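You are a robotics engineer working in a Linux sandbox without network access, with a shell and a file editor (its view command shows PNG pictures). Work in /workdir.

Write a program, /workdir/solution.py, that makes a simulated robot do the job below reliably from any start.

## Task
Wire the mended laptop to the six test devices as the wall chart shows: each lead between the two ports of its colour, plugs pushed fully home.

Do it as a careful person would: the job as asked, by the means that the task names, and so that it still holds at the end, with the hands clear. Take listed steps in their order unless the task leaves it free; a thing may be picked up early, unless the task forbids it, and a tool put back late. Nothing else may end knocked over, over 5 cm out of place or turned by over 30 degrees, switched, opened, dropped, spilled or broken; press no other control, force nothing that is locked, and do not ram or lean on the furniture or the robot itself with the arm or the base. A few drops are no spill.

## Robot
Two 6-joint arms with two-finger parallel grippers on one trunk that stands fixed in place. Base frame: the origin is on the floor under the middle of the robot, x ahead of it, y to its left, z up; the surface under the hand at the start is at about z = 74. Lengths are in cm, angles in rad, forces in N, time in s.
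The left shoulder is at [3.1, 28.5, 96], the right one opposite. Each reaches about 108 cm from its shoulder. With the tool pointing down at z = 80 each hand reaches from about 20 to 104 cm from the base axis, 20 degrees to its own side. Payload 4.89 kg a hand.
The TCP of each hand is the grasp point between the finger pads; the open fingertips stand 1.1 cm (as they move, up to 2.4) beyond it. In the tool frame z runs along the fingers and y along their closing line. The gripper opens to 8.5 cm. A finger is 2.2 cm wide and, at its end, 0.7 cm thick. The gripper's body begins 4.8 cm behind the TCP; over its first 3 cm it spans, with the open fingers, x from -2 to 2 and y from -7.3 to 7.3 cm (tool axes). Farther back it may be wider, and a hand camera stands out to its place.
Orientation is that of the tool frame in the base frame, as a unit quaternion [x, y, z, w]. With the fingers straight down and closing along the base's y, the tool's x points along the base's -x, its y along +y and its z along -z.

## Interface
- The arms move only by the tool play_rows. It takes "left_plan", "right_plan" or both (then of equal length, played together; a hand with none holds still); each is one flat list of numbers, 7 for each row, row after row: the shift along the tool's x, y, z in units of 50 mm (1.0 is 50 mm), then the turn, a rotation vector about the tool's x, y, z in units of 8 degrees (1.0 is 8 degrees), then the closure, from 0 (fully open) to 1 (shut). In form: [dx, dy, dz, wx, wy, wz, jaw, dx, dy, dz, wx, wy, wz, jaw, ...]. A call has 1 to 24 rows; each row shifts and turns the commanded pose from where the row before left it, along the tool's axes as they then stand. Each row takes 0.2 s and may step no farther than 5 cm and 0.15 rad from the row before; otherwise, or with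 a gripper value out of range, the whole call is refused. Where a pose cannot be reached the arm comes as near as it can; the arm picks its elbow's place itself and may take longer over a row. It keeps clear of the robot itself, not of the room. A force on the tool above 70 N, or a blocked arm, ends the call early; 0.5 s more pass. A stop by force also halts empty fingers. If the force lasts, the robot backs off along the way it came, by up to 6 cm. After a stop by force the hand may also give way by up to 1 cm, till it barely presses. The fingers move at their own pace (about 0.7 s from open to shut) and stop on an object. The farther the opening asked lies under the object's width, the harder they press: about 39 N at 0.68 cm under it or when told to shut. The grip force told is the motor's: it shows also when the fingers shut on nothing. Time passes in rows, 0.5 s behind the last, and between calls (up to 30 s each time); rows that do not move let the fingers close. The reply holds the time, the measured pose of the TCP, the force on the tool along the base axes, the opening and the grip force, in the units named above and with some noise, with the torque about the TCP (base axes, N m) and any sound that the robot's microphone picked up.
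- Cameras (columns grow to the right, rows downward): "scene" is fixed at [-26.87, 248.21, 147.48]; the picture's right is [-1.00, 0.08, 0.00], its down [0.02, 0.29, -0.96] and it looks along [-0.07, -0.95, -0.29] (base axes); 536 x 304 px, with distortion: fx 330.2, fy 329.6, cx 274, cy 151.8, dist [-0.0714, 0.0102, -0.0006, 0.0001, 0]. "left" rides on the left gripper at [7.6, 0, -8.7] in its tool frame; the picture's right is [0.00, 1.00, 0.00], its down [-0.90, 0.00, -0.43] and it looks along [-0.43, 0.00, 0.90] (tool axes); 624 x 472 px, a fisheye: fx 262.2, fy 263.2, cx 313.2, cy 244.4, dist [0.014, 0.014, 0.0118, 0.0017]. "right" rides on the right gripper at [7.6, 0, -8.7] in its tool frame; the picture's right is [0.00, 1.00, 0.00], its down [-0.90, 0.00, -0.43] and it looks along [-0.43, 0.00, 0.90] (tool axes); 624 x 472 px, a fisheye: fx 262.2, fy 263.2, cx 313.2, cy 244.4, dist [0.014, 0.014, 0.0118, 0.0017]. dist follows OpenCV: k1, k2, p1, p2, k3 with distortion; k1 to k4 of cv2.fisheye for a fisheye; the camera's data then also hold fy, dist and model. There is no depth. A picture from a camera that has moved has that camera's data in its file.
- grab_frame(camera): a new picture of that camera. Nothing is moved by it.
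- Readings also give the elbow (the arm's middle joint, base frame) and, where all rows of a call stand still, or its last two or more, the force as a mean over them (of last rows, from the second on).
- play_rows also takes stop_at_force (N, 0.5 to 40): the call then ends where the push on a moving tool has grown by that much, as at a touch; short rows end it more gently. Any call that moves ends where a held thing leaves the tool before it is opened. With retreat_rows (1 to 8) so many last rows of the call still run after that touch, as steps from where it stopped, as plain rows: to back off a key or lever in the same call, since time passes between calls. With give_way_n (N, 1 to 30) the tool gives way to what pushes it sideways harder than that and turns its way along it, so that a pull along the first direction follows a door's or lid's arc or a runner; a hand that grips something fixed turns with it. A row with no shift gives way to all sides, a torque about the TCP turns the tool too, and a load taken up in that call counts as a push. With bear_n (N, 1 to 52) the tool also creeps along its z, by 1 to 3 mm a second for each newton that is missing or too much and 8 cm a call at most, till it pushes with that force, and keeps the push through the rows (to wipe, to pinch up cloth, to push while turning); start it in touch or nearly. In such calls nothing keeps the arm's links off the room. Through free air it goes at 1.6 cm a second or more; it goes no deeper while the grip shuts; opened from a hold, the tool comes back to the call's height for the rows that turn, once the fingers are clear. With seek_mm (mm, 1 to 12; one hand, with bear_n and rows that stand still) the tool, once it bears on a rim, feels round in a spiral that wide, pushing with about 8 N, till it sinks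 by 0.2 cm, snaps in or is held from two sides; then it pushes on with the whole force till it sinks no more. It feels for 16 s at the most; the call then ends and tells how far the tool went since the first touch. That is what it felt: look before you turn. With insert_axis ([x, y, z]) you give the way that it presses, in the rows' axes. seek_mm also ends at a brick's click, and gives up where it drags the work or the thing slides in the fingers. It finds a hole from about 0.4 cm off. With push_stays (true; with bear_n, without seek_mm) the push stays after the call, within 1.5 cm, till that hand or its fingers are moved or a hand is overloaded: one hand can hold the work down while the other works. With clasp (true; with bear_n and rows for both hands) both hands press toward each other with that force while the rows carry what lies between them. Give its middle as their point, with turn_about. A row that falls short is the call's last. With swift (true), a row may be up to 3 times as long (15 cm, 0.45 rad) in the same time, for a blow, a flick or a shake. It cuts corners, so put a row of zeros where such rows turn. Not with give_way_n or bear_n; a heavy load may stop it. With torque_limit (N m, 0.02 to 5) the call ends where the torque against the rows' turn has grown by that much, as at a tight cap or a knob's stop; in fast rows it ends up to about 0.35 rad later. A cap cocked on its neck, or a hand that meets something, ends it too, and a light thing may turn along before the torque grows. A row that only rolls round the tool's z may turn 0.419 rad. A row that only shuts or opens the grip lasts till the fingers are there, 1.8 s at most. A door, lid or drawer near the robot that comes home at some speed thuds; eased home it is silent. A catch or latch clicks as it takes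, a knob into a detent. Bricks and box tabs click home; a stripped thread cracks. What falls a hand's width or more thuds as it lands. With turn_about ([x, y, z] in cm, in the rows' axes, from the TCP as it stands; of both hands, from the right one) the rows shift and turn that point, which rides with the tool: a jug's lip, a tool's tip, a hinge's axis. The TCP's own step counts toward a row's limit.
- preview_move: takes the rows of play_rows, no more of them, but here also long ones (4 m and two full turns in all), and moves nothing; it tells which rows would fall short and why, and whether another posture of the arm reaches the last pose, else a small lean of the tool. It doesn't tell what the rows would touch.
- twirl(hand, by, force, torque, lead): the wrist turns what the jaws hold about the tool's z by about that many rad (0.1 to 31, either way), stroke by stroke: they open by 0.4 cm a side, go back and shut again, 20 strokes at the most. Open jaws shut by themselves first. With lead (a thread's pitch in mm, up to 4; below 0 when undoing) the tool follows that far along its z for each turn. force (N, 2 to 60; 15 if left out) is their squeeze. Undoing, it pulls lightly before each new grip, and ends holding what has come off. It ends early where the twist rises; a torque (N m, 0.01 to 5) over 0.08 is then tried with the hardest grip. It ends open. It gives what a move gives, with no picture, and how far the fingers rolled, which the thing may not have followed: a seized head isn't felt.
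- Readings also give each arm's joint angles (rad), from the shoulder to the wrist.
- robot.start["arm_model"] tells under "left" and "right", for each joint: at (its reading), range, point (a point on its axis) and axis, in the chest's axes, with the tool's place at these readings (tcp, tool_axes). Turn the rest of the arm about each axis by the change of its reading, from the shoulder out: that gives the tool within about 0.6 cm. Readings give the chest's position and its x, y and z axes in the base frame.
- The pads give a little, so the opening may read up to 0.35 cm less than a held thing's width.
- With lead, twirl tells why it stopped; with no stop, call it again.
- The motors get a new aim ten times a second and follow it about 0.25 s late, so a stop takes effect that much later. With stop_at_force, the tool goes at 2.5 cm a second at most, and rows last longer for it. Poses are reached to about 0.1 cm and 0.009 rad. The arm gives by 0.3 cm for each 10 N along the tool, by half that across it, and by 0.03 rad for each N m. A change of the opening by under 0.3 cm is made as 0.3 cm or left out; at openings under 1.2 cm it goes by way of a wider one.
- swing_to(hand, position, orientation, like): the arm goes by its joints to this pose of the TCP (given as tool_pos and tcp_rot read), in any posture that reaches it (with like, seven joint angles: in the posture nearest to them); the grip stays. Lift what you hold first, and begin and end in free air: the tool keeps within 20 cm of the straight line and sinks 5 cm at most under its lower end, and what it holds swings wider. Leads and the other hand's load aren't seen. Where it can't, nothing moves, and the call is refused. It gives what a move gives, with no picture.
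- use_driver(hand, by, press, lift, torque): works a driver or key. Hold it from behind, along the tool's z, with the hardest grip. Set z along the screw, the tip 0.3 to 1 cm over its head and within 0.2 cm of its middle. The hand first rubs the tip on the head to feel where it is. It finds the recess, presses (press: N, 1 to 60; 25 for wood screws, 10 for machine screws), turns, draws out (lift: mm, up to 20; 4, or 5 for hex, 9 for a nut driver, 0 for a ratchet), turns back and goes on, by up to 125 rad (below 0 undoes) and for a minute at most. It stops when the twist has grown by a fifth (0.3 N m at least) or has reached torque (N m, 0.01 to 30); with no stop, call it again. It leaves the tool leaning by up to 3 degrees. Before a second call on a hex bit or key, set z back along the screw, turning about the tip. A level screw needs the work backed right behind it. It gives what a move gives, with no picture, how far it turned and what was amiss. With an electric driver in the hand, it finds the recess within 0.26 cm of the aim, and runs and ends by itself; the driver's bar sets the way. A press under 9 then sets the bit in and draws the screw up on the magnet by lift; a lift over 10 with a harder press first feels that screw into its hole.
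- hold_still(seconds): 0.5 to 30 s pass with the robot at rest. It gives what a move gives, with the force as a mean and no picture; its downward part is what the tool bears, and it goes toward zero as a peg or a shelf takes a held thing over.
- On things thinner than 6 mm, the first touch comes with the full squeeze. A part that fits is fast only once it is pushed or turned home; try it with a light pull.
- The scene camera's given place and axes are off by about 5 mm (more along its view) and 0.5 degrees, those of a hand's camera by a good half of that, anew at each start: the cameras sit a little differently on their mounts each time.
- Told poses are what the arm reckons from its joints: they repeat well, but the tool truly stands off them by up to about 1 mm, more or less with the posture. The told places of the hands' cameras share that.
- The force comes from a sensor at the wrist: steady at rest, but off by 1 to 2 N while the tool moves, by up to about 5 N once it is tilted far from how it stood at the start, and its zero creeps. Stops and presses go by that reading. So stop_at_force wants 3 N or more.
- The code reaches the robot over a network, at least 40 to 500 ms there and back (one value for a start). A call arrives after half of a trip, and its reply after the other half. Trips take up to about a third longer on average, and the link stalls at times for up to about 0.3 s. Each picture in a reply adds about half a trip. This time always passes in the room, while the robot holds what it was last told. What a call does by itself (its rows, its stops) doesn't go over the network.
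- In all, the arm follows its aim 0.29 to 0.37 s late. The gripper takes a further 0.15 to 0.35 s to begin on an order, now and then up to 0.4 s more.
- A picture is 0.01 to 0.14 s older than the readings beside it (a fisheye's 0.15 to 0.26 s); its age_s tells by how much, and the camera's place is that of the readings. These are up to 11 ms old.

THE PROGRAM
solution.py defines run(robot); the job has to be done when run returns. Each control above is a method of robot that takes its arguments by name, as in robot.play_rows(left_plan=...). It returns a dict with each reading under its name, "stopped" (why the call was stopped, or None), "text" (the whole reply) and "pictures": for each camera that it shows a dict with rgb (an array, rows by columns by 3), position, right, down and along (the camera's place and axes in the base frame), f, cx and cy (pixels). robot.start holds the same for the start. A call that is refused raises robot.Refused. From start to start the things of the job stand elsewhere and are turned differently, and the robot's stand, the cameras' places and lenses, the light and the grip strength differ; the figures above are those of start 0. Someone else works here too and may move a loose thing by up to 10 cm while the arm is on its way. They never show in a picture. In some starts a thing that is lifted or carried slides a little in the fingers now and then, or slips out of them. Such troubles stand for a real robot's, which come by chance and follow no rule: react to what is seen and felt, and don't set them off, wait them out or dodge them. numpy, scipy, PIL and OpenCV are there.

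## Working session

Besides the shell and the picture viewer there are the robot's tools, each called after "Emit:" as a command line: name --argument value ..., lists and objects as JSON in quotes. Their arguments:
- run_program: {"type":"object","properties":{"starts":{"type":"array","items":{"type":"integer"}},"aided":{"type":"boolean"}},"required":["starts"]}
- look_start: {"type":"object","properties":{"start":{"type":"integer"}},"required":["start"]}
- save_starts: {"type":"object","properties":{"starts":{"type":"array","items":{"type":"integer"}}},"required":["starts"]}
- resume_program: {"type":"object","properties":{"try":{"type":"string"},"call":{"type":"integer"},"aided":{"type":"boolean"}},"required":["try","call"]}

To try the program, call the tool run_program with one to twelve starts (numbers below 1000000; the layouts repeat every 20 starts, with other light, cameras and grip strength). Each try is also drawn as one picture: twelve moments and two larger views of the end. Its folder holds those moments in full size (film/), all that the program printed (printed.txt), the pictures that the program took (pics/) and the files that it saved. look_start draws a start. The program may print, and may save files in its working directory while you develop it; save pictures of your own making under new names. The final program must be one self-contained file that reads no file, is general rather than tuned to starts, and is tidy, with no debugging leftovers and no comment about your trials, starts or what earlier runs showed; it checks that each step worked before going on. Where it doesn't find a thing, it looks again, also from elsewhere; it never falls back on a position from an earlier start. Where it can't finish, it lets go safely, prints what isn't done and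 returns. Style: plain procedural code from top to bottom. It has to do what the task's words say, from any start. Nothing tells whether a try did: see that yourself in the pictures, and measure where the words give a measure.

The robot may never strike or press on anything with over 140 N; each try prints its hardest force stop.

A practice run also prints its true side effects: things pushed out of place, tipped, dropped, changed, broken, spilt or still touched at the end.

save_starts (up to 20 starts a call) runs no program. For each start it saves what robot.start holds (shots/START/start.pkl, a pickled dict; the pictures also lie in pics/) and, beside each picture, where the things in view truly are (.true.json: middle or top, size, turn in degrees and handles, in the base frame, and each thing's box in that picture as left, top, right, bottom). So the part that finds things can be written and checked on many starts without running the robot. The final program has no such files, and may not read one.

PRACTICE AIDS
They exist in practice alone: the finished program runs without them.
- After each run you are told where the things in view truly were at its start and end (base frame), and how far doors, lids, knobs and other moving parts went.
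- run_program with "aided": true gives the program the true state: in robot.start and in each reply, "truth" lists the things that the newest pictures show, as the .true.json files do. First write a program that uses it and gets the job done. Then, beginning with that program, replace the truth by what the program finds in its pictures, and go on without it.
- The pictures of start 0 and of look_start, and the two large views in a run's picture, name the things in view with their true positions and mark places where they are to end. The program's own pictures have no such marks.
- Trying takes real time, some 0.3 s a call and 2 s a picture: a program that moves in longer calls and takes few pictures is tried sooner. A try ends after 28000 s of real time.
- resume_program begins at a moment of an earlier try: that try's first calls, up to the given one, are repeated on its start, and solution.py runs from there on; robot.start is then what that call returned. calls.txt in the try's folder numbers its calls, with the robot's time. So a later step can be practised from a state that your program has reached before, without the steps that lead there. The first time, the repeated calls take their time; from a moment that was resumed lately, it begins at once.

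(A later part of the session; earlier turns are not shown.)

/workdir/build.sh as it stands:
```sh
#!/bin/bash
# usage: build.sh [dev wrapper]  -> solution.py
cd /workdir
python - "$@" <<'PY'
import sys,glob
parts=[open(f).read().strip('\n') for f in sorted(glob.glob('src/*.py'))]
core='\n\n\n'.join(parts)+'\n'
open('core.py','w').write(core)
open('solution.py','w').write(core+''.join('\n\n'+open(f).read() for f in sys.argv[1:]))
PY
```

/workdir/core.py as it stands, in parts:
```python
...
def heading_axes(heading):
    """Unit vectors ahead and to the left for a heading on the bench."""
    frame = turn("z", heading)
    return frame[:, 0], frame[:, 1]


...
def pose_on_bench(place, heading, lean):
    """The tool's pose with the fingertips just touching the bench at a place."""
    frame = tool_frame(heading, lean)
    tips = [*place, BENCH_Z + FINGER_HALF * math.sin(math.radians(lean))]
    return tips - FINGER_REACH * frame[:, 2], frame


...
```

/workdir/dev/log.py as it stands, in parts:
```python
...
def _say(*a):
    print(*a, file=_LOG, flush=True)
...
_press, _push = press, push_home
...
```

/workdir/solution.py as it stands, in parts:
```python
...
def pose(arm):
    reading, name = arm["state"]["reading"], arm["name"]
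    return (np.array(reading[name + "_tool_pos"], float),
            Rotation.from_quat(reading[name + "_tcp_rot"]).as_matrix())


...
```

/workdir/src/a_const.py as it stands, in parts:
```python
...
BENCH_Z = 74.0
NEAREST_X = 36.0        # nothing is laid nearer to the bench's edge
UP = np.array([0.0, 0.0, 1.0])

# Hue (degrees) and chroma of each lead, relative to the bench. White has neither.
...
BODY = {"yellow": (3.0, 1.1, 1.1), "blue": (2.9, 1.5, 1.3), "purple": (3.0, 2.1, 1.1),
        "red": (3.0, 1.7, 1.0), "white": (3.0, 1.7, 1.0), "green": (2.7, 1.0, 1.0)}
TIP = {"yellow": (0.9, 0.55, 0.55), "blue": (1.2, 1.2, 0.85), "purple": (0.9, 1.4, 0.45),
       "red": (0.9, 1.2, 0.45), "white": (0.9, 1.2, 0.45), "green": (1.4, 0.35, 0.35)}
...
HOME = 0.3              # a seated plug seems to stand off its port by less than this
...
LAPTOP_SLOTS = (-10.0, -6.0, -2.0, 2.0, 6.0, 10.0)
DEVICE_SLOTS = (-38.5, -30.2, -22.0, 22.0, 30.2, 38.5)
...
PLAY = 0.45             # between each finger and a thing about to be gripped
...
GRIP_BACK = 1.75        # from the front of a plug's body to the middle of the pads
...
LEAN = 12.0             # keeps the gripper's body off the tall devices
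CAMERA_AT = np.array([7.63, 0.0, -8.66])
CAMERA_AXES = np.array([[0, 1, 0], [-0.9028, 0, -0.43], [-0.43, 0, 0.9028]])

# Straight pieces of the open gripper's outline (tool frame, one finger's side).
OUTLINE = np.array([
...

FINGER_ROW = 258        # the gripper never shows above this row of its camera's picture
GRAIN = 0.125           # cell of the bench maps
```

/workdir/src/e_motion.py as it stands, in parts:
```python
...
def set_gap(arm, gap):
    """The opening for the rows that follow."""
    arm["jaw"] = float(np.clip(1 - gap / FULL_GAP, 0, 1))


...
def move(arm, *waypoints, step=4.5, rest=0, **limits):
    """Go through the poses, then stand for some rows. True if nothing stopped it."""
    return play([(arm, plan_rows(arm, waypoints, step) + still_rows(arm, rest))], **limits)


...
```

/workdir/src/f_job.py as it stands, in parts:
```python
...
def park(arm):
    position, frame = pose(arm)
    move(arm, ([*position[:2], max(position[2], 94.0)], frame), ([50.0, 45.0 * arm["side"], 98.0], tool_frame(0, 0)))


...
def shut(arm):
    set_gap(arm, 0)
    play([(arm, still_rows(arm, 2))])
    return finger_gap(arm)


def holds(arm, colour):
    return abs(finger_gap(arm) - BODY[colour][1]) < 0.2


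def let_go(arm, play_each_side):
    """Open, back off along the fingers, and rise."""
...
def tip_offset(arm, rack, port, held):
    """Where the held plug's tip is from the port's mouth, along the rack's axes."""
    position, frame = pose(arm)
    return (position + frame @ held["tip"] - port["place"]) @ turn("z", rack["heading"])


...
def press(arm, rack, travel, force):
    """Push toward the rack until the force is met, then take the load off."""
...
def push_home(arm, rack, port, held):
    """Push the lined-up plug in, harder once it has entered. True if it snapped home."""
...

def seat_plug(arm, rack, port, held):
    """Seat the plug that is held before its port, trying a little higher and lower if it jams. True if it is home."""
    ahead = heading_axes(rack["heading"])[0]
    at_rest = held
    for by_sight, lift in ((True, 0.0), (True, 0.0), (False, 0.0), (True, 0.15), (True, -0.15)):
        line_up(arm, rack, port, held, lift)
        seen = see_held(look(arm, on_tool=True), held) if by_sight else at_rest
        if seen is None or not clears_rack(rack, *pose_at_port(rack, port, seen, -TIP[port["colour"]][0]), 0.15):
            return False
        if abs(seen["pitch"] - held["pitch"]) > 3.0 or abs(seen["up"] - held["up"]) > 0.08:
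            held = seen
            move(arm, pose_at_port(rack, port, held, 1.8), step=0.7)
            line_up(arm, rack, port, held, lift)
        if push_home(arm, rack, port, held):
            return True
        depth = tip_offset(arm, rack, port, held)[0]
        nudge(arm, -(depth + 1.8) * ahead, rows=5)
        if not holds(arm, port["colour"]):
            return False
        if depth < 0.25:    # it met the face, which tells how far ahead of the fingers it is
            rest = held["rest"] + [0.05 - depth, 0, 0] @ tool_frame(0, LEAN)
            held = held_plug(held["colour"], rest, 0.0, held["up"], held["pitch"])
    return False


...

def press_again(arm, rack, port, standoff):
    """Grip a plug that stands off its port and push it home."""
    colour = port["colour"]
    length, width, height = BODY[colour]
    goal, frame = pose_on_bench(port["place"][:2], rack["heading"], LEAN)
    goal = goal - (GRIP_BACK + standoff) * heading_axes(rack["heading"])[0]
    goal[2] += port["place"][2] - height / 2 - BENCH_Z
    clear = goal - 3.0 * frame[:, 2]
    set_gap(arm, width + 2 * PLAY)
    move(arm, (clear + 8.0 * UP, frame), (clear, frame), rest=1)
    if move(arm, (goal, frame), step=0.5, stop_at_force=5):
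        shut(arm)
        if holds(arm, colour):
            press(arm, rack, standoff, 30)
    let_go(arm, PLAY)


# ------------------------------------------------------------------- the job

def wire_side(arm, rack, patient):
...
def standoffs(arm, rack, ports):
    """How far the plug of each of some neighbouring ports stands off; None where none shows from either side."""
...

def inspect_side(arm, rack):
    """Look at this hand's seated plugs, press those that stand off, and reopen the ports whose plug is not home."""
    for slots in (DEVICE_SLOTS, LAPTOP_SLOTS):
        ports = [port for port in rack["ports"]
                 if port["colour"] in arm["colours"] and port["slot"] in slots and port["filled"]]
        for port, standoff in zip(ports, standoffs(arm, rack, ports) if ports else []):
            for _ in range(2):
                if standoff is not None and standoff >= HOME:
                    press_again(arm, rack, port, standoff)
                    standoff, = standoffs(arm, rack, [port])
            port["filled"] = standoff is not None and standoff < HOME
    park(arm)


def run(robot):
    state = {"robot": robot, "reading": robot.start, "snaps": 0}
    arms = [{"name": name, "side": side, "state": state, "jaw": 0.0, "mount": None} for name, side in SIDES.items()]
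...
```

```bash
cd /workdir && cat src/c_rig.py src/d_plugs2.py src/e_motion.py
```

```text
# ------------------------------------------------------------------ the rack

def rack_point(rack, local):
    return rack["origin"] + np.asarray(local, float) @ turn("z", rack["heading"]).T


def rack_local(rack, points):
    return (np.asarray(points, float) - rack["origin"]) @ turn("z", rack["heading"])


def label_points(slots):
    """Rack points near the upper and lower edge of each label, where no lettering is."""
    return np.array([[[0, slot + (2.3 if abs(slot) > 15 else 1.1) * across, LABEL_HEIGHT + up]
                      for across in (-1, 0, 1) for up in (-0.8, 0.8)] for slot in slots])


def find_rack(views):
    """Place the rack by its row of labels and read their colours; or None."""
    slots = LAPTOP_SLOTS + DEVICE_SLOTS
    labels = label_points(slots)
    tints = [tint_maps(grey_balanced(view)) for view in views]
    tinted = [gaussian_filter(np.max(list(maps.values()), axis=0), 0.7) for maps in tints]
    gaps = np.array([[0, side * y, LABEL_HEIGHT] for side in (-1, 1) for y in (13, 15, 17, 26.1, 34.35)])
    probes = np.vstack([labels.reshape(-1, 3), gaps])
    weights = np.r_[np.ones(labels.size // 3), np.full(len(gaps), -3.0)]

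    best = np.array([80.0, 0.0, 0.0])
    for span, step in (((22, 24, 12), (1.0, 1.0, 3.0)), ((1.5, 1.5, 3), (0.25, 0.25, 0.5))):
        xs, ys, headings = (mid + np.arange(-s, s + 1e-6, d) for mid, s, d in zip(best, span, step))
        origins = box_corners(xs, ys, [BENCH_Z])
        scores = np.zeros((len(headings), len(origins)))
        for i, heading in enumerate(headings):
            points = origins[:, None] + probes @ turn("z", heading).T
            for view, image in zip(views, tinted):
                scores[i] += sample(image, project(view, points)) @ weights
        i, j = np.unravel_index(scores.argmax(), scores.shape)
        best = np.array([*origins[j, :2], headings[i]])
    rack = {"origin": np.array([best[0], best[1], BENCH_Z]), "heading": best[2], "ports": []}

    for group in (LAPTOP_SLOTS, DEVICE_SLOTS):
        points = rack_point(rack, label_points(group))
        match = np.max([[sample(maps[colour], project(view, points)).mean(axis=1) for colour in TINTS]
                        for view, maps in zip(views, tints)], axis=0)
        match = np.vstack([match, 1 - match.max(axis=0)])
        for row, column in zip(*linear_sum_assignment(-match)):
            if match[row, column] < 0.4:
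                return None
            rack["ports"].append({"colour": [*TINTS, "white"][row], "slot": group[column],
                                  "place": None, "filled": False})
    return rack


def spot_port(view, rack, port, centre, reach):
    """The pixel of a port's middle, looked for round a point of the port face; or None."""
    grain = 0.025
    _, width, height = TIP[port["colour"]]
    half = np.array([width, height]) / 2 + 0.03
    size = np.ceil((half + 0.17) / grain).astype(int)
    y, z = np.meshgrid(*(np.arange(-n, n + 1) * grain for n in size))
    if port["colour"] in ROUND_TIPS:
        outside = np.hypot(y, z) - half[0]
    else:
        outside = np.maximum(np.abs(y) - half[0], np.abs(z) - half[1])
    pattern = np.where(outside < 0, 0.0, np.where(outside < 0.09, 1.0, 0.5)).astype(np.float32)
    pattern = cv2.GaussianBlur(pattern, (0, 0), 1.8)

    size = size + int(reach / grain)
    y, z = np.meshgrid(*(np.arange(-n, n + 1) * grain for n in size))
    left = heading_axes(rack["heading"])[1]
    face = resample(view, centre + y[..., None] * left + z[..., None] * UP).mean(axis=2)
    match = cv2.matchTemplate(face, pattern, cv2.TM_CCOEFF_NORMED)
    row, column = np.unravel_index(match[1:-1, 1:-1].argmax(), match[1:-1, 1:-1].shape)
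    near = match[row:row + 3, column:column + 3]
    if near[1, 1] < 0.6 or near.max() > near[1, 1]:
        return None
    shift_y = column + 1 + peak_offset(*near[1]) - match.shape[1] // 2
    shift_z = row + 1 + peak_offset(*near[:, 1]) - match.shape[0] // 2
    return project(view, centre + grain * (shift_y * left + shift_z * UP))


def fit_ports(view, rack, ports):
    """Refit the rack's pose to the ports in one close picture; or None."""
    local = np.array([[0, port["slot"], PORT_HEIGHT] for port in ports])
    middle = local.mean(axis=0)
    spread = np.array([1.0, 1.0, 0.3, 1.0])

    def moved(change):
        heading = rack["heading"] + change[3]
        origin = rack_point(rack, middle) + change[:3] - turn("z", heading) @ middle
        return dict(rack, origin=origin, heading=heading)

    change = np.zeros(4)
    for reach in (0.9, 0.25):
        guess = moved(change)
        spots = [spot_port(view, guess, port, centre, reach)
                 for port, centre in zip(ports, rack_point(guess, local))]
        seen = [i for i, spot in enumerate(spots) if spot is not None]
        if len(seen) < 3:
            return None

        def misfit(trial):
            pixels = project(view, rack_point(moved(trial), local[seen]))
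            return np.r_[(pixels - [spots[i] for i in seen]).ravel(), 0.2 * trial / spread]

        fit = least_squares(misfit, change, loss="soft_l1", f_scale=0.4)
        change = fit.x
    errors = np.linalg.norm(fit.fun[:-4].reshape(-1, 2), axis=1)
    return moved(change) if np.sum(errors < 0.8) >= max(3, len(seen) - 1) else None


def hand_points(rack, position, frame):
    """Points throughout the nearly shut hand, in the rack's frame."""
    points = np.vstack([box_corners(*(np.linspace(low, high, 5) for low, high in box)) for box in HAND_BOXES])
    return rack_local(rack, position + points @ frame.T)


def clears_rack(rack, position, frame, margin):
    """Whether the hand in this pose keeps off the rack and the devices on it."""
    x, y, z = hand_points(rack, position, frame).T
    top = np.where(np.abs(y) < RACK_HALF_LENGTH + margin, RACK_TOP, -np.inf)
    for port in rack["ports"]:
        if port["slot"] in DEVICE_SLOTS:
            top[np.abs(y - port["slot"]) < 4.2 + margin] = DEVICE_TOPS.get(port["colour"], RACK_TOP)
    return not np.any((x > -margin) & (z < top + margin))


def hand_clears(rack, position, frame):
    """Whether the hand in this pose keeps well off the rack and the seated plugs."""
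    x, y, z = hand_points(rack, position, frame).T
    return clears_rack(rack, position, frame, 0.6) and not any(
        np.any((x > -5.0) & (np.abs(y - port["slot"]) < 1.5) & (z < PORT_HEIGHT + 1.0))
        for port in rack["ports"] if port["filled"])
# ------------------------------------------------------- a plug seen from behind

def edge_pixels(view, colour, middle, axes, end):
    """Pixels on a body's upper front (end 1) or lower rear (end -1) edge, beside its tip and boot."""
    length, width, height = BODY[colour]
    inset = ROUNDING[colour]
    lefts = np.outer([-1, 1], width / 2 - np.array([0.1, 0.15, 0.2])).ravel()
    return project(view, middle + box_corners([end * (length / 2 - inset)], lefts, [end * (height / 2 - inset)]) @ axes.T)


def find_body_edge(view, image, colour, middle, axes, end, reach):
    """The picture row of that edge, looked for round where it is expected; or None."""
    pixels = edge_pixels(view, colour, middle, axes, end)
    steps = end * np.arange(reach + 1, -reach - 1.01, -0.25)
    values = sample(image, pixels + np.outer(steps, [0, 1])[:, None]).mean(axis=1)
    rise = values[8:] - values[:-8]
    best = 1 + rise[1:-1].argmax()
    if rise[best] < (0.06 if end > 0 else 0.025) or rise[best] < rise.max():
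        return None
    return pixels[:, 1].mean() + steps[4 + best] - 0.25 * end * peak_offset(*rise[best - 1:best + 2])


def held_plug(colour, rest, ahead=0.0, up=0.0, pitch=0.0):
    """A plug in the tool frame, shifted and pitched nose down from where its middle would lie at rest."""
    length = BODY[colour][0]
    rise = length / 2 * abs(math.sin(math.radians(pitch)))
    middle, axes = rest + [ahead, 0, up + rise] @ tool_frame(0, LEAN), tool_frame(0, LEAN + pitch).T
    return {"colour": colour, "rest": rest, "up": up, "pitch": pitch, "middle": middle, "axes": axes,
            "tip": middle + (length / 2 + TIP[colour][0]) * axes[:, 0]}


def see_held(view, held):
    """The held plug as its outline shows it; or None."""
    colour, rest = held["colour"], held["rest"]
    image = lead_image(view, colour)
    rows = {end: find_body_edge(view, image, colour, held["middle"], held["axes"], end, 12) for end in (1, -1)}
    if rows[1] is None:
        return None

    def misfit(change):
        trial = held_plug(colour, rest, *change)
        return [edge_pixels(view, colour, trial["middle"], trial["axes"], end)[:, 1].mean() - row
                for end, row in rows.items() if row is not None] + [2 * change[1], (change[2] - held["pitch"]) / 20]

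    # One camera can't tell a shift ahead from a shift up. Ahead takes what the place at rest leaves open.
    fit = least_squares(misfit, [0, 0, held["pitch"]], bounds=([-0.1, -2, -45], [0.1, 2, 45]),
                        x_scale=[0.1, 0.1, 3.0])
    return held_plug(colour, rest, *fit.x)


def plug_standoff(view, rack, port):
    """How far the body of the port's plug stands off the port face; or None if none shows there."""
    colour, axes = port["colour"], turn("z", rack["heading"])
    home = port["place"] - BODY[colour][0] / 2 * axes[:, 0]
    row = find_body_edge(view, lead_image(view, colour), colour, home - 0.4 * axes[:, 0], axes, 1, 9)
    if row is None:
        return None
    at_home, at_one = (edge_pixels(view, colour, home - out * axes[:, 0], axes, 1)[:, 1].mean() for out in (0, 1))
    return (row - at_home) / (at_one - at_home)
# -------------------------------------------------------------------- motion

def pose(arm):
    reading, name = arm["state"]["reading"], arm["name"]
    return (np.array(reading[name + "_tool_pos"], float),
            Rotation.from_quat(reading[name + "_tcp_rot"]).as_matrix())


def finger_gap(arm):
    return arm["state"]["reading"][arm["name"] + "_finger_gap"]


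def tool_force(arm):
    return np.array(arm["state"]["reading"][arm["name"] + "_ft_force"], float)


def set_gap(arm, gap):
    """The opening for the rows that follow."""
    arm["jaw"] = float(np.clip(1 - gap / FULL_GAP, 0, 1))


def plan_rows(arm, waypoints, step=4.5):
    """Rows that lead straight through the poses."""
    rows = []
    position, frame = pose(arm)
    for goal, goal_frame in waypoints:
        shift = np.asarray(goal, float) - position
        twist = Rotation.from_matrix(frame.T @ goal_frame).as_rotvec()
        count = max(1, math.ceil(np.linalg.norm(shift) / step), math.ceil(np.linalg.norm(twist) / 0.14))
        for _ in range(count):
            rows.append([*(frame.T @ shift / count / 5.0), *(np.degrees(twist) / count / 8.0), arm["jaw"]])
            frame = frame @ Rotation.from_rotvec(twist / count).as_matrix()
        position = np.asarray(goal, float)
    return rows


def still_rows(arm, count):
    return [[0, 0, 0, 0, 0, 0, arm["jaw"]]] * count


def play(plans, **limits):
    """Play (arm, rows) pairs together. True if all rows ran."""
    count = max(len(rows) for _, rows in plans)
    state = plans[0][0]["state"]
    for first in range(0, count, 24):
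        flat = {arm["name"] + "_plan":
                [float(value) for row in (rows + still_rows(arm, count - len(rows)))[first:first + 24]
                 for value in row]
                for arm, rows in plans}
        state["reading"] = state["robot"].play_rows(**flat, **limits)
        state["snaps"] += "snap" in str(state["reading"].get("heard"))
        if state["reading"]["stopped"]:
            return False
    return True


def move(arm, *waypoints, step=4.5, rest=0, **limits):
    """Go through the poses, then stand for some rows. True if nothing stopped it."""
    return play([(arm, plan_rows(arm, waypoints, step) + still_rows(arm, rest))], **limits)


def nudge(arm, shift, rows=1, rest=0, **limits):
    """Shift the aim of the hand, whatever load it bears."""
    row = [*(pose(arm)[1].T @ shift / rows / 5.0), 0, 0, 0, arm["jaw"]]
    return play([(arm, [row] * rows + still_rows(arm, rest))], **limits)


def move_both(arms, poses, rest=1):
    return play([(arm, plan_rows(arm, [goal]) + still_rows(arm, rest)) for arm, goal in zip(arms, poses)])


def snapshot(arm):
    return arm["state"]["robot"].grab_frame(camera=arm["name"])["pictures"][arm["name"]]


def look(arm, on_tool=False):
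    return make_view(snapshot(arm), arm["mount"], on_tool)
```

```bash
cd /workdir && cat src/d_plugs.py; cat dev/log.py; cat dev/story.py
```

```text
# ----------------------------------------------------------------- the leads

def disc(radius):
    size = 2 * round(radius / GRAIN) + 1
    return cv2.getStructuringElement(cv2.MORPH_ELLIPSE, (size, size))


def scan_bench(view, rack, reach=30.0):
    """Maps of the bench round the camera's foot: how fully each cell shows each lead."""
    corner = view["at"][:2] - reach
    xs, ys = np.meshgrid(*(start + np.arange(0, 2 * reach, GRAIN) for start in corner))
    points = np.stack([xs, ys, np.full_like(xs, BENCH_Z + 0.5)], axis=-1)
    pixels = project(view, points)
    seen = ((rack_local(rack, points)[..., 0] < -0.8) & (pixels[..., 1] > 2) & (pixels[..., 1] < FINGER_ROW)
            & (np.linalg.norm(pixels - view["centre"], axis=-1) < 295))
    rgb = resample(view, points)
    rgb[~seen] = np.median(rgb[seen], axis=0)

    coarse = cv2.resize(rgb, None, fx=0.25, fy=0.25, interpolation=cv2.INTER_AREA).astype(np.uint8)
    plain = np.maximum(cv2.resize(cv2.medianBlur(coarse, 25), rgb.shape[1::-1]), 1).astype(np.float32)
    ratio = cv2.GaussianBlur(rgb / plain, (0, 0), 0.7)
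    maps = {colour: np.minimum(cells / np.percentile(np.r_[cells[cells > 0.6], 1.0], 70), 1)
            for colour, cells in tint_maps(ratio, most=3.0).items()}

    # White stands out from the shade that surrounds it, even on an overexposed bench.
    light = ratio.mean(axis=2)
    tinted = cv2.dilate((np.max(list(maps.values()), axis=0) > 0.4).astype(np.uint8), disc(GRAIN)) > 0
    shade = cv2.morphologyEx(np.where(tinted, 1.0, light), cv2.MORPH_OPEN, disc(1.3))
    contrast = 0.12 + np.minimum(255 / plain.mean(axis=2) - 1, 0.3)
    maps["white"] = np.clip(2 * (light - shade) / contrast - 0.5, 0, 1) * ~tinted
    return {"corner": corner, "foot": view["at"][:2], "seen": seen.astype(np.float32),
            "maps": {colour: (cells * seen).astype(np.float32) for colour, cells in maps.items()}}


def read_map(scan, cells, places):
    return sample(cells, (np.asarray(places)[..., :2] - scan["corner"]) / GRAIN)


def lay_out(local, place, heading):
    """Bench points of (ahead, left) offsets from one or more places with headings."""
    angle = np.radians(np.asarray(heading, float))[..., None]
    ahead, left = np.asarray(local, float).T
    offsets = np.stack([ahead * np.cos(angle) - left * np.sin(angle),
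                        ahead * np.sin(angle) + left * np.cos(angle)], axis=-1)
    return np.asarray(place)[..., None, :2] + offsets


def patch(aheads, lefts):
    return np.array([[ahead, left] for ahead in aheads for left in lefts], float)


def plug_pattern(colour):
    """Offsets from a plug's middle, weighted by whether its colour belongs there."""
    length, width, _ = BODY[colour]
    end, side = length / 2, width / 2
    tip_lefts = (-side - 0.1, side + 0.1) if colour == "white" else (-0.3, 0, 0.3)
    parts = ((patch(np.linspace(0.15 - end, end - 0.15, 9), np.array([-1, -0.7, 0.7, 1]) * (side - 0.15)), 0.8),
             (patch(-end - np.array([0.3, 0.7, 1.1, 1.5]), [0]), 0.2),
             (patch(np.linspace(-end, end, 7), [-side - 0.3, side + 0.3]), -0.5),
             (patch(-end - np.array([0.35, 0.8]), [-0.75, 0.75]), -0.2),
             (patch(end + np.array([0.3, 0.6]), tip_lefts), -0.2),
             (patch(end + TIP[colour][0] + np.array([0.4, 0.9]), [-0.6, -0.2, 0.2, 0.6]), -0.3))
    return (np.vstack([points for points, _ in parts]),
            np.concatenate([np.full(len(points), weight / len(points)) for points, weight in parts]))


def find_plugs(scan, colour):
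    """The lead's plugs that lie in the scan, best first."""
    cells = cv2.GaussianBlur(scan["maps"][colour], (0, 0), 0.8)
    pattern, weights = plug_pattern(colour)
    thick = cv2.blur(cells, (7, 7))[::2, ::2]
    rows, columns = np.nonzero(thick > max(0.5, np.sort(thick, axis=None)[-1500]))
    places = scan["corner"] + 2 * GRAIN * np.c_[columns, rows]
    headings = np.arange(-180.0, 180.0, 15.0)
    scores = read_map(scan, cells, lay_out(pattern, places[:, None], headings[None])) @ weights

    plugs = []
    while len(plugs) < 2 and scores.size and scores.max() > 0.4:
        i, j = np.unravel_index(scores.argmax(), scores.shape)
        best = np.r_[places[i], headings[j]]
        for step in (0.12, 0.06, 0.03):
            trials = best + box_corners(*[np.arange(-2, 3)] * 3) * [step, step, 35 * step]
            fits = read_map(scan, cells, lay_out(pattern, trials[:, :2], trials[:, 2])) @ weights
            best = trials[fits.argmax()]
        ahead, left = turn("z", best[2])[:2, :2].T @ (places - best[:2]).T
        scores[(np.abs(ahead) < 3.0) & (np.abs(left) < BODY[colour][1] / 2 + 0.3)] = 0
        in_view = read_map(scan, scan["seen"], lay_out(pattern, best[:2], best[2])).mean() > 0.9
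        if in_view and fits.max() > (0.6 if colour in ROUND_TIPS else 0.5):
            plugs.append({"colour": colour, "place": best[:2], "heading": wrap(best[2]), "fit": fits.max()})
    return plugs


def trace_cable(scan, plug, length=22.0, step=0.5):
    """Rows of x, y and heading along the cable, from the plug's boot on, as far as it shows."""
    cells = cv2.GaussianBlur(scan["maps"][plug["colour"]], (0, 0), 1.0)
    boot = lay_out([[-BODY[plug["colour"]][0] / 2 - BOOT, 0]], plug["place"], plug["heading"])[0]
    paths, totals = np.array([[[*boot, plug["heading"] + 180, 1.0]]]), np.zeros(1)
    bends = np.array([-20, -12, -6, 0, 6, 12, 20])
    for _ in range(int(length / step)):
        headings = (paths[:, -1, 2, None] + bends).ravel()
        paths = np.repeat(paths, len(bends), axis=0)
        places = lay_out([[step, 0]], paths[:, -1, :2], headings)[:, 0]
        support = read_map(scan, cells, places)
        totals = (totals[:, None] - (bends / 45) ** 2).ravel() + support
        keep = np.argsort(-totals)[:80]
        paths = np.concatenate([paths, np.c_[places, headings, support][:, None]], axis=1)[keep]
        totals = totals[keep]
    return paths[0, :np.cumsum(paths[0, :, 3] - 0.25).argmax() + 1, :3]


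def other_leads(scan, colour, points):
    """How fully the points show any lead but this one."""
    return np.max([read_map(scan, cells, points) for other, cells in scan["maps"].items() if other != colour], axis=0)


def fingers_fit(scan, place, heading, width):
    """Whether the bench is bare where the fingers come down on either side of a thing so wide."""
    lefts = np.arange(width / 2 + 0.35, width / 2 + PLAY + FINGER_THICK + 0.25, GRAIN)
    room = patch(np.arange(-FINGER_HALF - 0.2, FINGER_HALF + 0.21, GRAIN), np.r_[-lefts, lefts])
    points = lay_out(room, place, heading)
    taken = np.max([read_map(scan, cells, points) for cells in scan["maps"].values()], axis=0)
    return np.sum((taken > 0.5) | (read_map(scan, scan["seen"], points) < 0.5)) * GRAIN ** 2 < 0.1


def grip_place(plug):
    return lay_out([[BODY[plug["colour"]][0] / 2 - GRIP_BACK, 0]], plug["place"], plug["heading"])[0]


def is_free(scan, rack, plug):
    """Whether the hand can come down on the plug, and no other lead crosses it."""
    place, heading = grip_place(plug), plug["heading"]
    length, width, _ = BODY[plug["colour"]]

    def covered(aheads, lefts):
        points = lay_out(patch(np.arange(*aheads, GRAIN), np.arange(*lefts, GRAIN)), plug["place"], heading)
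        return np.sum(other_leads(scan, plug["colour"], points) > 0.5) * GRAIN ** 2 > 0.12

    end, side = length / 2, width / 2
    crossed = (covered((-end - BOOT, end - 0.2), (0.15 - side, side - 0.1))
               or all(covered((end - 0.5, end + 0.7), (left, left + 0.7)) for left in (side + 0.1, -side - 0.7)))
    return (not crossed and abs(heading) < WRIST_RANGE and fingers_fit(scan, place, heading, width)
            and hand_clears(rack, *pose_on_bench(place, heading, LEAN)))


def leads_on_top(scan, plug):
    """The colours of the leads that lie across this end's half of the cable."""
    path = plug["cable"][:, :2]
    points = np.linspace(path[:-1], path[1:], 4).reshape(-1, 2)
    return {colour for colour, cells in scan["maps"].items()
            if colour != plug["colour"] and np.sum(read_map(scan, cells, points) > 0.6) > 1}


def bench_to_rack(rack, places):
    """Depth (below zero before the port face) and place along the rack of bench points."""
    return (np.asarray(places) - rack["origin"][:2]) @ turn("z", rack["heading"])[:2, :2]


def choose_port(rack, plug, plugs):
    """The open port for this end of the lead: the two ends keep their order along the rack."""
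    ports = [port for port in rack["ports"] if port["colour"] == plug["colour"] and not port["filled"]]
    ports.sort(key=lambda port: port["slot"])
    aside = bench_to_rack(rack, plug["place"])[1]
    twins = [other for other in plugs if other["colour"] == plug["colour"] and other is not plug]
    if len(ports) == 1 or not twins:
        return min(ports, key=lambda port: abs(port["slot"] - aside))
    return ports[0] if aside < bench_to_rack(rack, twins[0]["place"])[1] else ports[1]


def seated_twin(rack, colour):
    return next((port for port in rack["ports"] if port["colour"] == colour and port["filled"]), None)


def cable_course(rack, port):
    """Roughly where the cable will hang once this port is filled (bench points)."""
    twin = seated_twin(rack, port["colour"])
    if twin is None:
        local = patch(np.arange(-18, 0), [port["slot"]])
    else:
        middle, half = (port["slot"] + twin["slot"]) / 2, (port["slot"] - twin["slot"]) / 2
        angles = np.linspace(0, math.pi, 40)
        local = np.c_[-(26 - 0.6 * abs(half)) * np.sin(angles) ** 0.7, middle + half * np.cos(angles)]
    return lay_out(local, rack["origin"], rack["heading"])


def find_pinch(scan, rack, plug, skip):
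    """The nearest place behind the plug where its cable can be pinched, with the hand's heading; or None."""
    for x, y, heading in plug["cable"][3 + skip:-2]:
        place, heading = np.array([x, y]), wrap(2 * heading) / 2
        under = other_leads(scan, plug["colour"], lay_out(patch(np.linspace(-1.5, 1.5, 13), [0]), place, heading))
        if (under.max() < 0.5 and fingers_fit(scan, place, heading, CABLE)
                and hand_clears(rack, *pose_on_bench(place, heading, 0))):
            return place, heading
    return None


def spot_costs(scan, rack, plug, places, headings):
    """How badly each place and heading suits the plug: crowded, near an edge, turned away or out of its cable's reach."""
    taken = (np.max(list(scan["maps"].values()), axis=0) > 0.5).astype(np.uint8)
    own = np.vstack([lay_out([[2.0, 0]], plug["place"], plug["heading"]), plug["cable"][:28, :2]])
    moving = cv2.polylines(np.zeros_like(taken), [np.int32((own - scan["corner"]) / GRAIN)], False, 1, 20)
    taken[(moving > 0) & (scan["maps"][plug["colour"]] > 0.1)] = 0
    taken = cv2.morphologyEx(taken, cv2.MORPH_OPEN, np.ones((2, 2), np.uint8))
    room = cv2.distanceTransform(1 - taken, cv2.DIST_L2, 3) * GRAIN

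    body, boot, tail = np.moveaxis(lay_out([[0, 0], [-3, 0], [-7, 0]], places, headings), -2, 0)
    depth, aside = bench_to_rack(rack, places).T
    costs = (-3 * np.minimum(read_map(scan, room, body), 4.0) - np.minimum(read_map(scan, room, boot), 2.0)
             - 2 * read_map(scan, scan["seen"], body) + np.abs(wrap(headings - rack["heading"])) / 30
             + np.maximum(0, 8 + depth) + np.maximum(0, np.abs(aside) - 48) + 2 * np.maximum(0, NEAREST_X - tail[:, 0]))
    twin = seated_twin(rack, plug["colour"])
    if twin is not None:
        costs += 2 * np.maximum(0, np.linalg.norm(tail - twin["place"][:2], axis=1) + 14 - CABLE_LENGTH)
    return costs


def plan_pull(scan, rack, plug, pinch):
    """The shift of the pinched cable that trails its plug to a bare spot, and the plug's turn on the way."""
    link = plug["place"] - pinch
    span, bearing = np.linalg.norm(link), math.degrees(math.atan2(link[1], link[0]))
    swerves, distances = patch(np.arange(-120, 121, 15), (4, 6, 8, 10, 12, 15, 18)).T
    shifts = -distances[:, None] * lay_out([[1, 0]], [0, 0], bearing + swerves)[:, 0]
    swings = swerves - np.degrees(2 * np.arctan(np.tan(np.radians(swerves) / 2) * np.exp(-distances / span)))
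    places = lay_out([[span, 0]], pinch + shifts, bearing + swings)[:, 0]
    costs = (spot_costs(scan, rack, plug, places, bearing + swings) + 0.15 * distances + np.abs(swerves) / 60
             + 2 * np.maximum(0, 8 + bench_to_rack(rack, pinch + shifts)[:, 0]))
    best = costs.argmin()
    return shifts[best], swings[best]


def bare_spot(scan, rack, plug):
    """A place before the plug's port where it can be laid down."""
    local = patch(np.arange(-30, -8), plug["port"]["slot"] + np.arange(-16, 17))
    places = lay_out(local, rack["origin"], rack["heading"])
    costs = spot_costs(scan, rack, plug, places, np.full(len(places), rack["heading"]))
    return places[np.argmin(costs + 0.15 * np.linalg.norm(places - plug["port"]["place"][:2], axis=1))]
# ---- development logging
import pickle, time as _time
_LOG = open('log.txt', 'w')
_REC = []
np.set_printoptions(precision=2, suppress=True, linewidth=200)
def _say(*a):
    print(*a, file=_LOG, flush=True)
_CAP = 1150
class _Late(BaseException): pass
class _Spy:
    def __init__(s, robot):
        s.robot, s.start, s.Refused, s.n = robot, robot.start, robot.Refused, 0
    def __getattr__(s, name):
        def call(**kw):
            s.n += 1
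            r = getattr(s.robot, name)(**kw)
            if name == 'grab_frame':
                _say(f'  #{s.n} pic {kw["camera"]}')
                if r.get('truth'): _REC.append(('truth', s.n, r['truth']))
            elif name != 'preview_move':
                if r['t'] > _CAP: raise _Late()
                h = 'left' if 'left_plan' in kw else kw.get('hand', 'right')
                lim = {k: v for k, v in kw.items() if 'plan' not in k and k != 'insert_axis'}
                _say(f'  #{s.n} t={r["t"]:.1f} {h[0]} n={len(kw.get(h + "_plan", [])) // 7} {lim or ""} p={np.array(r[h + "_tool_pos"])} F={np.array(r[h + "_ft_force"])} T={np.array(r[h + "_torque"])} gap={r[h + "_finger_gap"]} {(r["stopped"] or "").replace("the force on the tool changed by as much as was asked","FORCE").split("; the commanded")[0]}')
                if 'heard' in r['text']:
                    _say('     HEARD', [l for l in r['text'].split('\n') if 'heard' in l], repr(r.get('heard')))
            return r
        return call
def _short(v):
        if 'maps' in v: return 'scan'
        if 'rgb' in v: return 'view'
        if 'ports' in v: return f'rack({v["origin"]},{v["heading"]:.2f})'
        if 'jaw' in v: return v['name']
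        if 'slot' in v: return f'port({v["colour"]},{v["slot"]},{v["place"]})'
        if 'pitch' in v: return f'held({v["colour"]},tip={v["tip"]},up={v["up"]:.2f},pitch={v["pitch"]:.1f})'
        if 'fit' in v: return f'plug({v["colour"]},{v["place"]},{v["heading"]:.0f},fit={v["fit"]:.2f},free={v.get("free")},under={v.get("under") or ""},to={v.get("port", {}).get("slot")})'
    if isinstance(v, (list, tuple)): return '[' + ', '.join(_short(x) for x in v) + ']'
    if isinstance(v, float): return f'{v:.2f}'
    return str(v)
def _trace(name):
    f = globals()[name]
    def g(*a, **k):
        if name in _ENTER: _say('>', name, _short([x for x in a if not (isinstance(x, dict) and ('ports' in x or 'maps' in x))]))
        r = f(*a, **k)
        _say('<', name, _short(r))
        return r
    globals()[name] = g
_ENTER = ('grip_plug', 'seat_plug', 'pull_free', 'put_down', 'press_again', 'wire_side', 'inspect_side')
for _n in 'survey_rack fit_ports look_closely plan_pull come_down grip_plug carry push_home pull_free put_down see_held seat_plug press_again wire_side inspect_side standoffs bare_spot find_pinch'.split():
    if _n in globals(): _trace(_n)
_list = list_plugs
def list_plugs(arm, rack):
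    plugs = _list(arm, rack)
    _say('  efforts', *[f"{p['colour']}{bench_to_rack(rack, p['place']).round().astype(int)}>{p['port']['slot']:.0f}:{effort(rack, p, plugs):.0f}" for p in plugs if p['colour'] in arm['colours']])
    return plugs
_press, _push = press, push_home
def push_home(arm, rack, port, held):
    global _AT
    _AT = (port, held)
    _say('   start', tip_offset(arm, rack, port, held))
    return _push(arm, rack, port, held)
def press(arm, rack, travel, force):
    _press(arm, rack, travel, force)
    o = tip_offset(arm, rack, *_AT)
    _say('   pressed', force, 'short', round(TIP[_AT[0]['colour']][0] - o[0], 2), o[1:], arm['state']['snaps'])
_run = run
def run(robot):
    try:
        _run(_Spy(robot))
    except _Late:
        print('dev time cap'); _say('! time cap')
    finally:
        pickle.dump(_REC, open('rec.pkl', 'wb'))
"compact story of runs"
import sys,re
for d in sys.argv[1:]:
    out=[]; n=t=0
    for l in open(d+'/log.txt'):
        m=re.match(r'\s+#(\d+) pic',l)
        if m: n=m[1]
        m=re.match(r'\s+#\d+ t=([\d.]+)',l)
        if m: t=m[1]
        if l.startswith('< look_closely'):
            m=re.search(r'plug\((\w+),.*\],(-?\d+),fit.*free=(\w+).*to=([-\d.]+)',l)
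            out.append(f'| {m[1][:3]}>{float(m[4]):.0f}'+(f'@{m[2]}°' if abs(int(m[2]))>60 else '') if m else f'| LOST#{n}')
        elif l.startswith('> pull_free'): out.append(f'PULL#{n}')
        elif l.startswith('< see_held'):
            m=re.search(r'up=(.*),pitch=(.*)\)',l)
            if not m: out.append(f'UNSEEN#{n}')
            elif abs(float(m[1]))>.08 or abs(float(m[2]))>3: out.append(f'({m[1]},{m[2]}°#{n})')
        elif l.startswith('   pressed'):
            last=l.split()[3]
            if l.split()[1]!='22' and l.split()[1]!='16': out.append('hard')
        elif l.startswith('< push_home False'): out.append(f'JAM{last}#{n}')
        elif l.startswith(('< find_pinch None','< grip_plug None','< carry False','> put_down','> press_again','!')): out.append(' '.join(l.split()[1:3]).split(' [')[0].upper()+f'#{n}')
        elif 'HEARD' in l and "'snap'" not in l: out.append(l.split()[-1].upper()+f'#{n}')
        elif l.startswith('< standoffs'):
            v=eval(l[12:])
            if any(x is None or abs(x)>.22 for x in v): out.append(f'standoffs{v}#{n}')
    print(d[5:],f't={t}',' '.join(out), '**'+open(d+'/printed.txt').read().strip()[-200:].replace('\n',' '))
```

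```bash
cd /workdir && cp -r src v/src_ctx3 && python - <<'PY'
import re
p='src/f_job.py'; s=open(p).read()
old=s[s.index('def push_home'):s.index('def seat_plug')]
new='''def push_home(arm, rack, port, held):
    """Push the lined-up plug in, and on with more force as long as it goes deeper. True if it snapped home."""
    snaps, needed = arm["state"]["snaps"], 0.25
    for force in (22, 32, 34, 34, 34):
        press(arm, rack, TIP[port["colour"]][0] - tip_offset(arm, rack, port, held)[0], force)
        if arm["state"]["snaps"] > snaps:
            press(arm, rack, 0.0, 16)
            return True
        depth = tip_offset(arm, rack, port, held)[0]
        if not needed < depth < TIP[port["colour"]][0] + 0.3:
            break
        needed = depth + 0.04
    return False


'''
s=s.replace(old,new)
old=s[s.index('def press_again'):s.index('# ------------------------------------------------------------------- the job')]
new='''def press_again(arm, rack, port, standoff):
    """Grip the port's plug and push it home. False if the fingers find none there."""
    colour = port["colour"]
    _, width, height = BODY[colour]
    goal, frame = pose_on_bench(port["place"][:2], rack["heading"], LEAN)
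    goal = goal - (GRIP_BACK + standoff) * heading_axes(rack["heading"])[0]
    goal[2] += port["place"][2] - height / 2 - BENCH_Z
    clear = goal - 3.0 * frame[:, 2]
    set_gap(arm, width + 2 * PLAY)
    move(arm, (clear + 5.0 * UP, frame), (clear, frame), rest=1)
    reached = move(arm, (goal, frame), step=0.5, stop_at_force=5)
    empty = reached and shut(arm) < width - 0.2
    if reached and holds(arm, colour):
        press(arm, rack, standoff, 26)
    let_go(arm, PLAY)
    return not empty


'''
s=s.replace(old,new)
old=s[s.index('def inspect_side'):s.index('def run(')]
new='''def inspect_side(arm, rack):
    """Press this hand's plugs once more, as cables may have worked them loose, and note which are home."""
    for slots in (DEVICE_SLOTS, LAPTOP_SLOTS):
        ports = [port for port in rack["ports"]
                 if port["colour"] in arm["colours"] and port["slot"] in slots and port["place"] is not None]
        if not ports:
            continue
        for port, standoff in zip(ports, standoffs(arm, rack, ports)):
            if port["filled"] or standoff is not None:
                port["filled"] = press_again(arm, rack, port, max(standoff or 0.0, 0.0))
        for port, standoff in zip(ports, standoffs(arm, rack, ports)):
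            port["filled"] &= standoff is None or standoff < HOME
    park(arm)


'''
s=s.replace(old,new)
open(p,'w').write(s)

p='src/e_motion.py'; s=open(p).read()
s=s.replace('''        state["reading"] = state["robot"].play_rows(**flat, **limits)
''','''        try:
            state["reading"] = state["robot"].play_rows(**flat, **limits)
        except state["robot"].Refused:
            return False
''')
open(p,'w').write(s)

p='src/a_const.py'; s=open(p).read()
s=s.replace('''


FINGER_ROW = 258        # the gripper never shows above this row of its camera's picture
GRAIN = 0.125           # cell of the bench maps''','')
s=s.replace('''CAMERA_AXES = np.array([[0, 1, 0], [-0.9028, 0, -0.43], [-0.43, 0, 0.9028]])
''','''CAMERA_AXES = np.array([[0, 1, 0], [-0.9028, 0, -0.43], [-0.43, 0, 0.9028]])
FINGER_ROW = 258        # the gripper never shows above this row of its camera's picture
''')
s=s.replace('''UP = np.array([0.0, 0.0, 1.0])
''','''GRAIN = 0.125           # cell of the bench maps
UP = np.array([0.0, 0.0, 1.0])
''')
open(p,'w').write(s.rstrip('\n')+'\n')
PY
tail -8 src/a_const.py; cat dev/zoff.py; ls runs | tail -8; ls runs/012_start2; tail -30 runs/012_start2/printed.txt
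```

```text
    [[1.103, -1.372, -4.940], [1.099, -0.719, -4.947]]])

# Boxes (x, y and z ranges, tool frame) that hold the nearly shut hand.
HAND_BOXES = (((-1.1, 1.1), (-2.9, 2.9), (-1.5, 2.4)),
              ((-2.0, 2.0), (-4.5, 4.5), (-4.0, -1.5)),
              ((-2.0, 2.0), (-6.8, 6.8), (-10.0, -4.0)),
              ((-5.8, 3.8), (-3.8, 3.8), (-12.5, -8.3)),
              ((6.0, 10.0), (-1.8, 1.8), (-12.0, -8.0)))
import sys,re
import numpy as np
for d in sys.argv[1:]:
    out=[]
    for l in open(d+'/log.txt'):
        if l.startswith('< come_down'): land=float(l.split()[-1])
        m=re.match(r'> seat_plug \[(\w+), port\((\w+),([-\d.]+),\[([^\]]*)\]',l)
        if m: cur=(m[2][:3],float(m[3]),float(m[4].split()[2]))
        m=re.match(r'   pressed 16 short \S+ \[([^\]]*)\]',l)
        if m: y,z=map(float,m[1].split()); out.append(f'{cur[0]}{cur[1]:.0f} z{cur[2]-78:.2f} l{land:+.2f} [{y:+.2f} {z:+.2f}]')
    print(d[5:]); print('  '+'; '.join(out))
010_start37
010_start53
011_start2
011_start5
011_start8
012_start2
012_start8
013_start2
calls.txt
film
film.png
log.txt
pics
printed.txt
rec.pkl
solution.py
```

```bash
cd /workdir && python - <<'PY'
p='dev/log.py'; s=open(p).read()
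old=s[s.index('def press(arm'):s.index('_run = run')]
new='''def press(arm, rack, travel, force):
    before = pose(arm)[0]
    _press(arm, rack, travel, force)
    if force == 26:
        _say('   repress moved', pose(arm)[0] - before, 'standoff', round(travel, 2))
        return
    o = tip_offset(arm, rack, *_AT)
    _say('   pressed', force, 'short', round(TIP[_AT[0]['colour']][0] - o[0], 2), o[1:], arm['state']['snaps'])
'''
s=s.replace(old,new).replace('_CAP = 1150','_CAP = 1400')
open(p,'w').write(s)
p='dev/story.py'; s=open(p).read()
s=s.replace("'< carry False','> put_down','> press_again','!'","'< carry False','> put_down','< press_again False','!'")
s=s.replace("        elif 'HEARD' in l","""        elif l.startswith('   repress'):
            x=float(l.split('[')[1].split()[0])
            if abs(x)>.15: out.append(f'REPRESS{x}#{n}')
        elif 'HEARD' in l""")
open(p,'w').write(s)
PY
./build.sh dev/log.py && python -c "import ast;ast.parse(open('solution.py').read())"
```

```text
(no output)
```

Emit:
run_program --starts '[3,4]'

```text
start 3: the program ran to its end; ended at 804 s after 351 calls; force stops 0; side effects: none; picture: runs/014_start3/film.png
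truly, at the start (base frame, cm): yellow lead middle [51.5, 29.6, 74.3]; yellow plug middle [64.1, 26.1, 74.5], turned -91.0 degrees; yellow plug middle [64.2, 32.7, 74.5], turned -91.0 degrees; blue lead middle [51.3, 2.8, 74.3]; blue plug middle [63.8, -1.0, 74.6], turned -95.0 degrees; blue plug middle [64.4, 5.5, 74.6], turned -94.0 degrees; purple lead middle [46.9, 13.6, 74.3]; purple plug middle [58.7, 9.8, 74.5], turned -94.0 degrees; purple plug middle [60.1, 16.0, 74.5], turned -91.0 degrees; red lead middle [55.2, -23.9, 74.3]; red plug middle [67.9, -21.2, 74.5], turned -93.0 degrees; red plug middle [67.6, -27.8, 74.5], turned -93.0 degrees; white lead middle [53.1, -9.2, 74.3]; white plug middle [65.4, -4.7, 74.5], turned -85.0 degrees; white plug middle [66.0, -11.3, 74.5], turned -85.0 degrees; green lead middle [53.6, -46.9, 74.3]
truly, at the end (base frame, cm): yellow lead middle [61.3, 20.3, 76.2]; yellow plug middle [71.7, 6.0, 78.3], turned -90.0 degrees; yellow plug middle [71.7, 34.5, 78.3], turned -90.0 degrees; blue lead middle [59.8, 10.5, 75.9]; blue plug middle [72.0, 2.0, 78.3], turned -90.0 degrees; blue plug middle [72.0, 18.0, 78.3], turned -90.0 degrees; purple lead middle [61.1, 12.1, 76.3]; purple plug middle [71.7, -2.0, 78.3], turned -90.0 degrees; purple plug middle [71.7, 26.2, 78.3], turned -90.0 degrees; red lead middle [62.4, -22.7, 78.1]; red plug middle [71.7, -6.0, 78.3], turned -90.0 degrees; red plug middle [71.7, -34.2, 78.3], turned -90.0 degrees; white lead middle [59.8, -18.6, 76.1]; white plug middle [71.7, -10.0, 78.3], turned -90.0 degrees; white plug middle [71.7, -26.0, 78.3], turned -90.0 degrees; green lead middle [61.4, -28.1, 76.1]

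start 4: the program ran to its end; ended at 799 s after 392 calls; force stops 0; side effects: none; picture: runs/014_start4/film.png
truly, at the start (base frame, cm): yellow lead middle [44.1, 20.2, 74.3]; yellow plug middle [54.3, 12.2, 74.5], turned -113.0 degrees; yellow plug middle [56.9, 18.2, 74.5], turned -113.0 degrees; blue lead middle [54.8, -2.8, 74.4]; blue plug middle [67.3, -7.0, 74.6], turned -94.0 degrees; blue plug middle [67.8, -0.4, 74.6], turned -94.0 degrees; purple lead middle [48.7, 5.8, 74.4]; purple plug middle [60.9, 5.4, 74.5], turned -77.0 degrees; purple plug middle [61.2, 11.3, 74.5], turned -79.0 degrees; red lead middle [52.7, -32.2, 74.3]; red plug middle [63.5, -24.9, 74.5], turned -71.0 degrees; red plug middle [65.7, -31.2, 74.5], turned -71.0 degrees; white lead middle [50.3, -17.4, 74.3]; white plug middle [62.1, -11.9, 74.5], turned -80.0 degrees; white plug middle [63.3, -18.4, 74.5], turned -80.0 degrees; green lead middle [53.0, -47.4, 74.3]
truly, at the end (base frame, cm): yellow lead middle [63.4, 17.1, 77.1]; yellow plug middle [71.7, 1.0, 78.3], turned -90.0 degrees; yellow plug middle [71.7, 29.5, 78.3], turned -90.0 degrees; blue lead middle [60.0, 6.1, 75.8]; blue plug middle [72.0, -3.0, 78.3], turned -90.0 degrees; blue plug middle [72.0, 13.0, 78.3], turned -90.0 degrees; purple lead middle [61.4, 6.8, 76.3]; purple plug middle [71.7, -7.0, 78.3], turned -90.0 degrees; purple plug middle [71.7, 21.2, 78.3], turned -90.0 degrees; red lead middle [61.2, -25.1, 76.2]; red plug middle [71.7, -11.0, 78.3], turned -90.0 degrees; red plug middle [71.7, -39.2, 78.3], turned -90.0 degrees; white lead middle [59.6, -22.8, 75.9]; white plug middle [71.7, -15.0, 78.3], turned -90.0 degrees; white plug middle [71.7, -31.0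, 78.3], turned -90.0 degrees; green lead middle [61.3, -33.3, 76.3]
```

```bash
cd /workdir && python dev/story.py runs/014_start* && python dev/zoff.py runs/014_start* && grep -h "repress\|< standoffs" runs/014_start3/log.txt
```

```text
014_start3 t=803.4 | gre>-38 | red>-30 | gre>-10 | whi>-6 | red>-2 (-0.07,-3.6°#100) | yel>38 | blu>6 | pur>2 | blu>22 | yel>10 | whi>-22 PULL#203 | whi>-22 | pur>30 PULL#232 | pur>30@71° **
014_start4 t=799.0 | gre>-38 hard | whi>-6 | red>-30 | whi>-22 JAM0.84#86 | red>-2 | yel>38 | yel>10 PULL#138 | yel>10@-69° | gre>-10 | pur>30 | blu>6 | blu>22 PULL#223 | pur>2 PULL#234 | blu>22 PULL#245 | blu>22 hard | pur>2 PULL#275 | pur>2 hard REPRESS0.27#348 **
014_start3
  gre-38 z0.34 l+0.06 [+0.08 -0.04]; red-30 z0.34 l+0.04 [+0.06 -0.02]; gre-10 z0.33 l+0.07 [+0.06 -0.00]; whi-6 z0.33 l+0.03 [+0.07 -0.02]; red-2 z0.33 l+0.03 [+0.07 +0.06]; yel38 z0.36 l+0.09 [+0.05 +0.01]; blu6 z0.34 l+0.07 [+0.05 +0.02]; pur2 z0.34 l+0.01 [+0.05 -0.03]; blu22 z0.36 l+0.07 [+0.01 +0.02]; yel10 z0.34 l+0.06 [+0.05 +0.05]; whi-22 z0.34 l+0.03 [+0.09 -0.02]; pur30 z0.36 l+0.02 [+0.02 -0.02]
014_start4
  gre-38 z0.37 l+0.07 [-0.07 -0.06]; whi-6 z0.39 l+0.01 [-0.04 -0.07]; red-30 z0.37 l+0.01 [-0.08 -0.06]; whi-22 z0.37 l+0.02 [-0.06 -0.07]; red-2 z0.39 l+0.03 [-0.05 -0.07]; yel38 z0.32 l+0.05 [-0.02 +0.02]; yel10 z0.30 l+0.05 [-0.02 +0.04]; gre-10 z0.39 l+0.06 [-0.07 -0.04]; pur30 z0.32 l-0.02 [-0.06 -0.04]; blu6 z0.30 l+0.04 [-0.03 +0.02]; blu22 z0.32 l+0.02 [+0.00 -0.06]; pur2 z0.30 l-0.03 [-0.03 -0.10]
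< standoffs [-0.03, 0.02, -0.06]
   repress moved [0.01 0.01 0.  ] standoff 0.0
   repress moved [0.03 0.02 0.03] standoff 0.02
   repress moved [0.03 0.02 0.03] standoff 0.0
< standoffs [-0.01, -0.01, -0.10]
< standoffs [-0.04, 0.00, -0.04]
   repress moved [0.07 0.03 0.  ] standoff 0.0
   repress moved [0.03 0.01 0.02] standoff 0.0
   repress moved [0.04 0.01 0.03] standoff 0.0
< standoffs [-0.02, -0.02, -0.07]
< standoffs [-0.06, -0.07, -0.09]
   repress moved [ 0.    0.   -0.02] standoff 0.0
   repress moved [ 0.04 -0.02  0.02] standoff 0.0
   repress moved [ 0.02  0.01 -0.01] standoff 0.0
< standoffs [-0.02, -0.03, -0.06]
< standoffs [-0.09, -0.06, -0.09]
   repress moved [ 0.02 -0.01  0.01] standoff 0.0
   repress moved [0.03 0.   0.03] standoff 0.0
   repress moved [0.04 0.01 0.02] standoff 0.0
< standoffs [-0.11, -0.08, -0.11]
```

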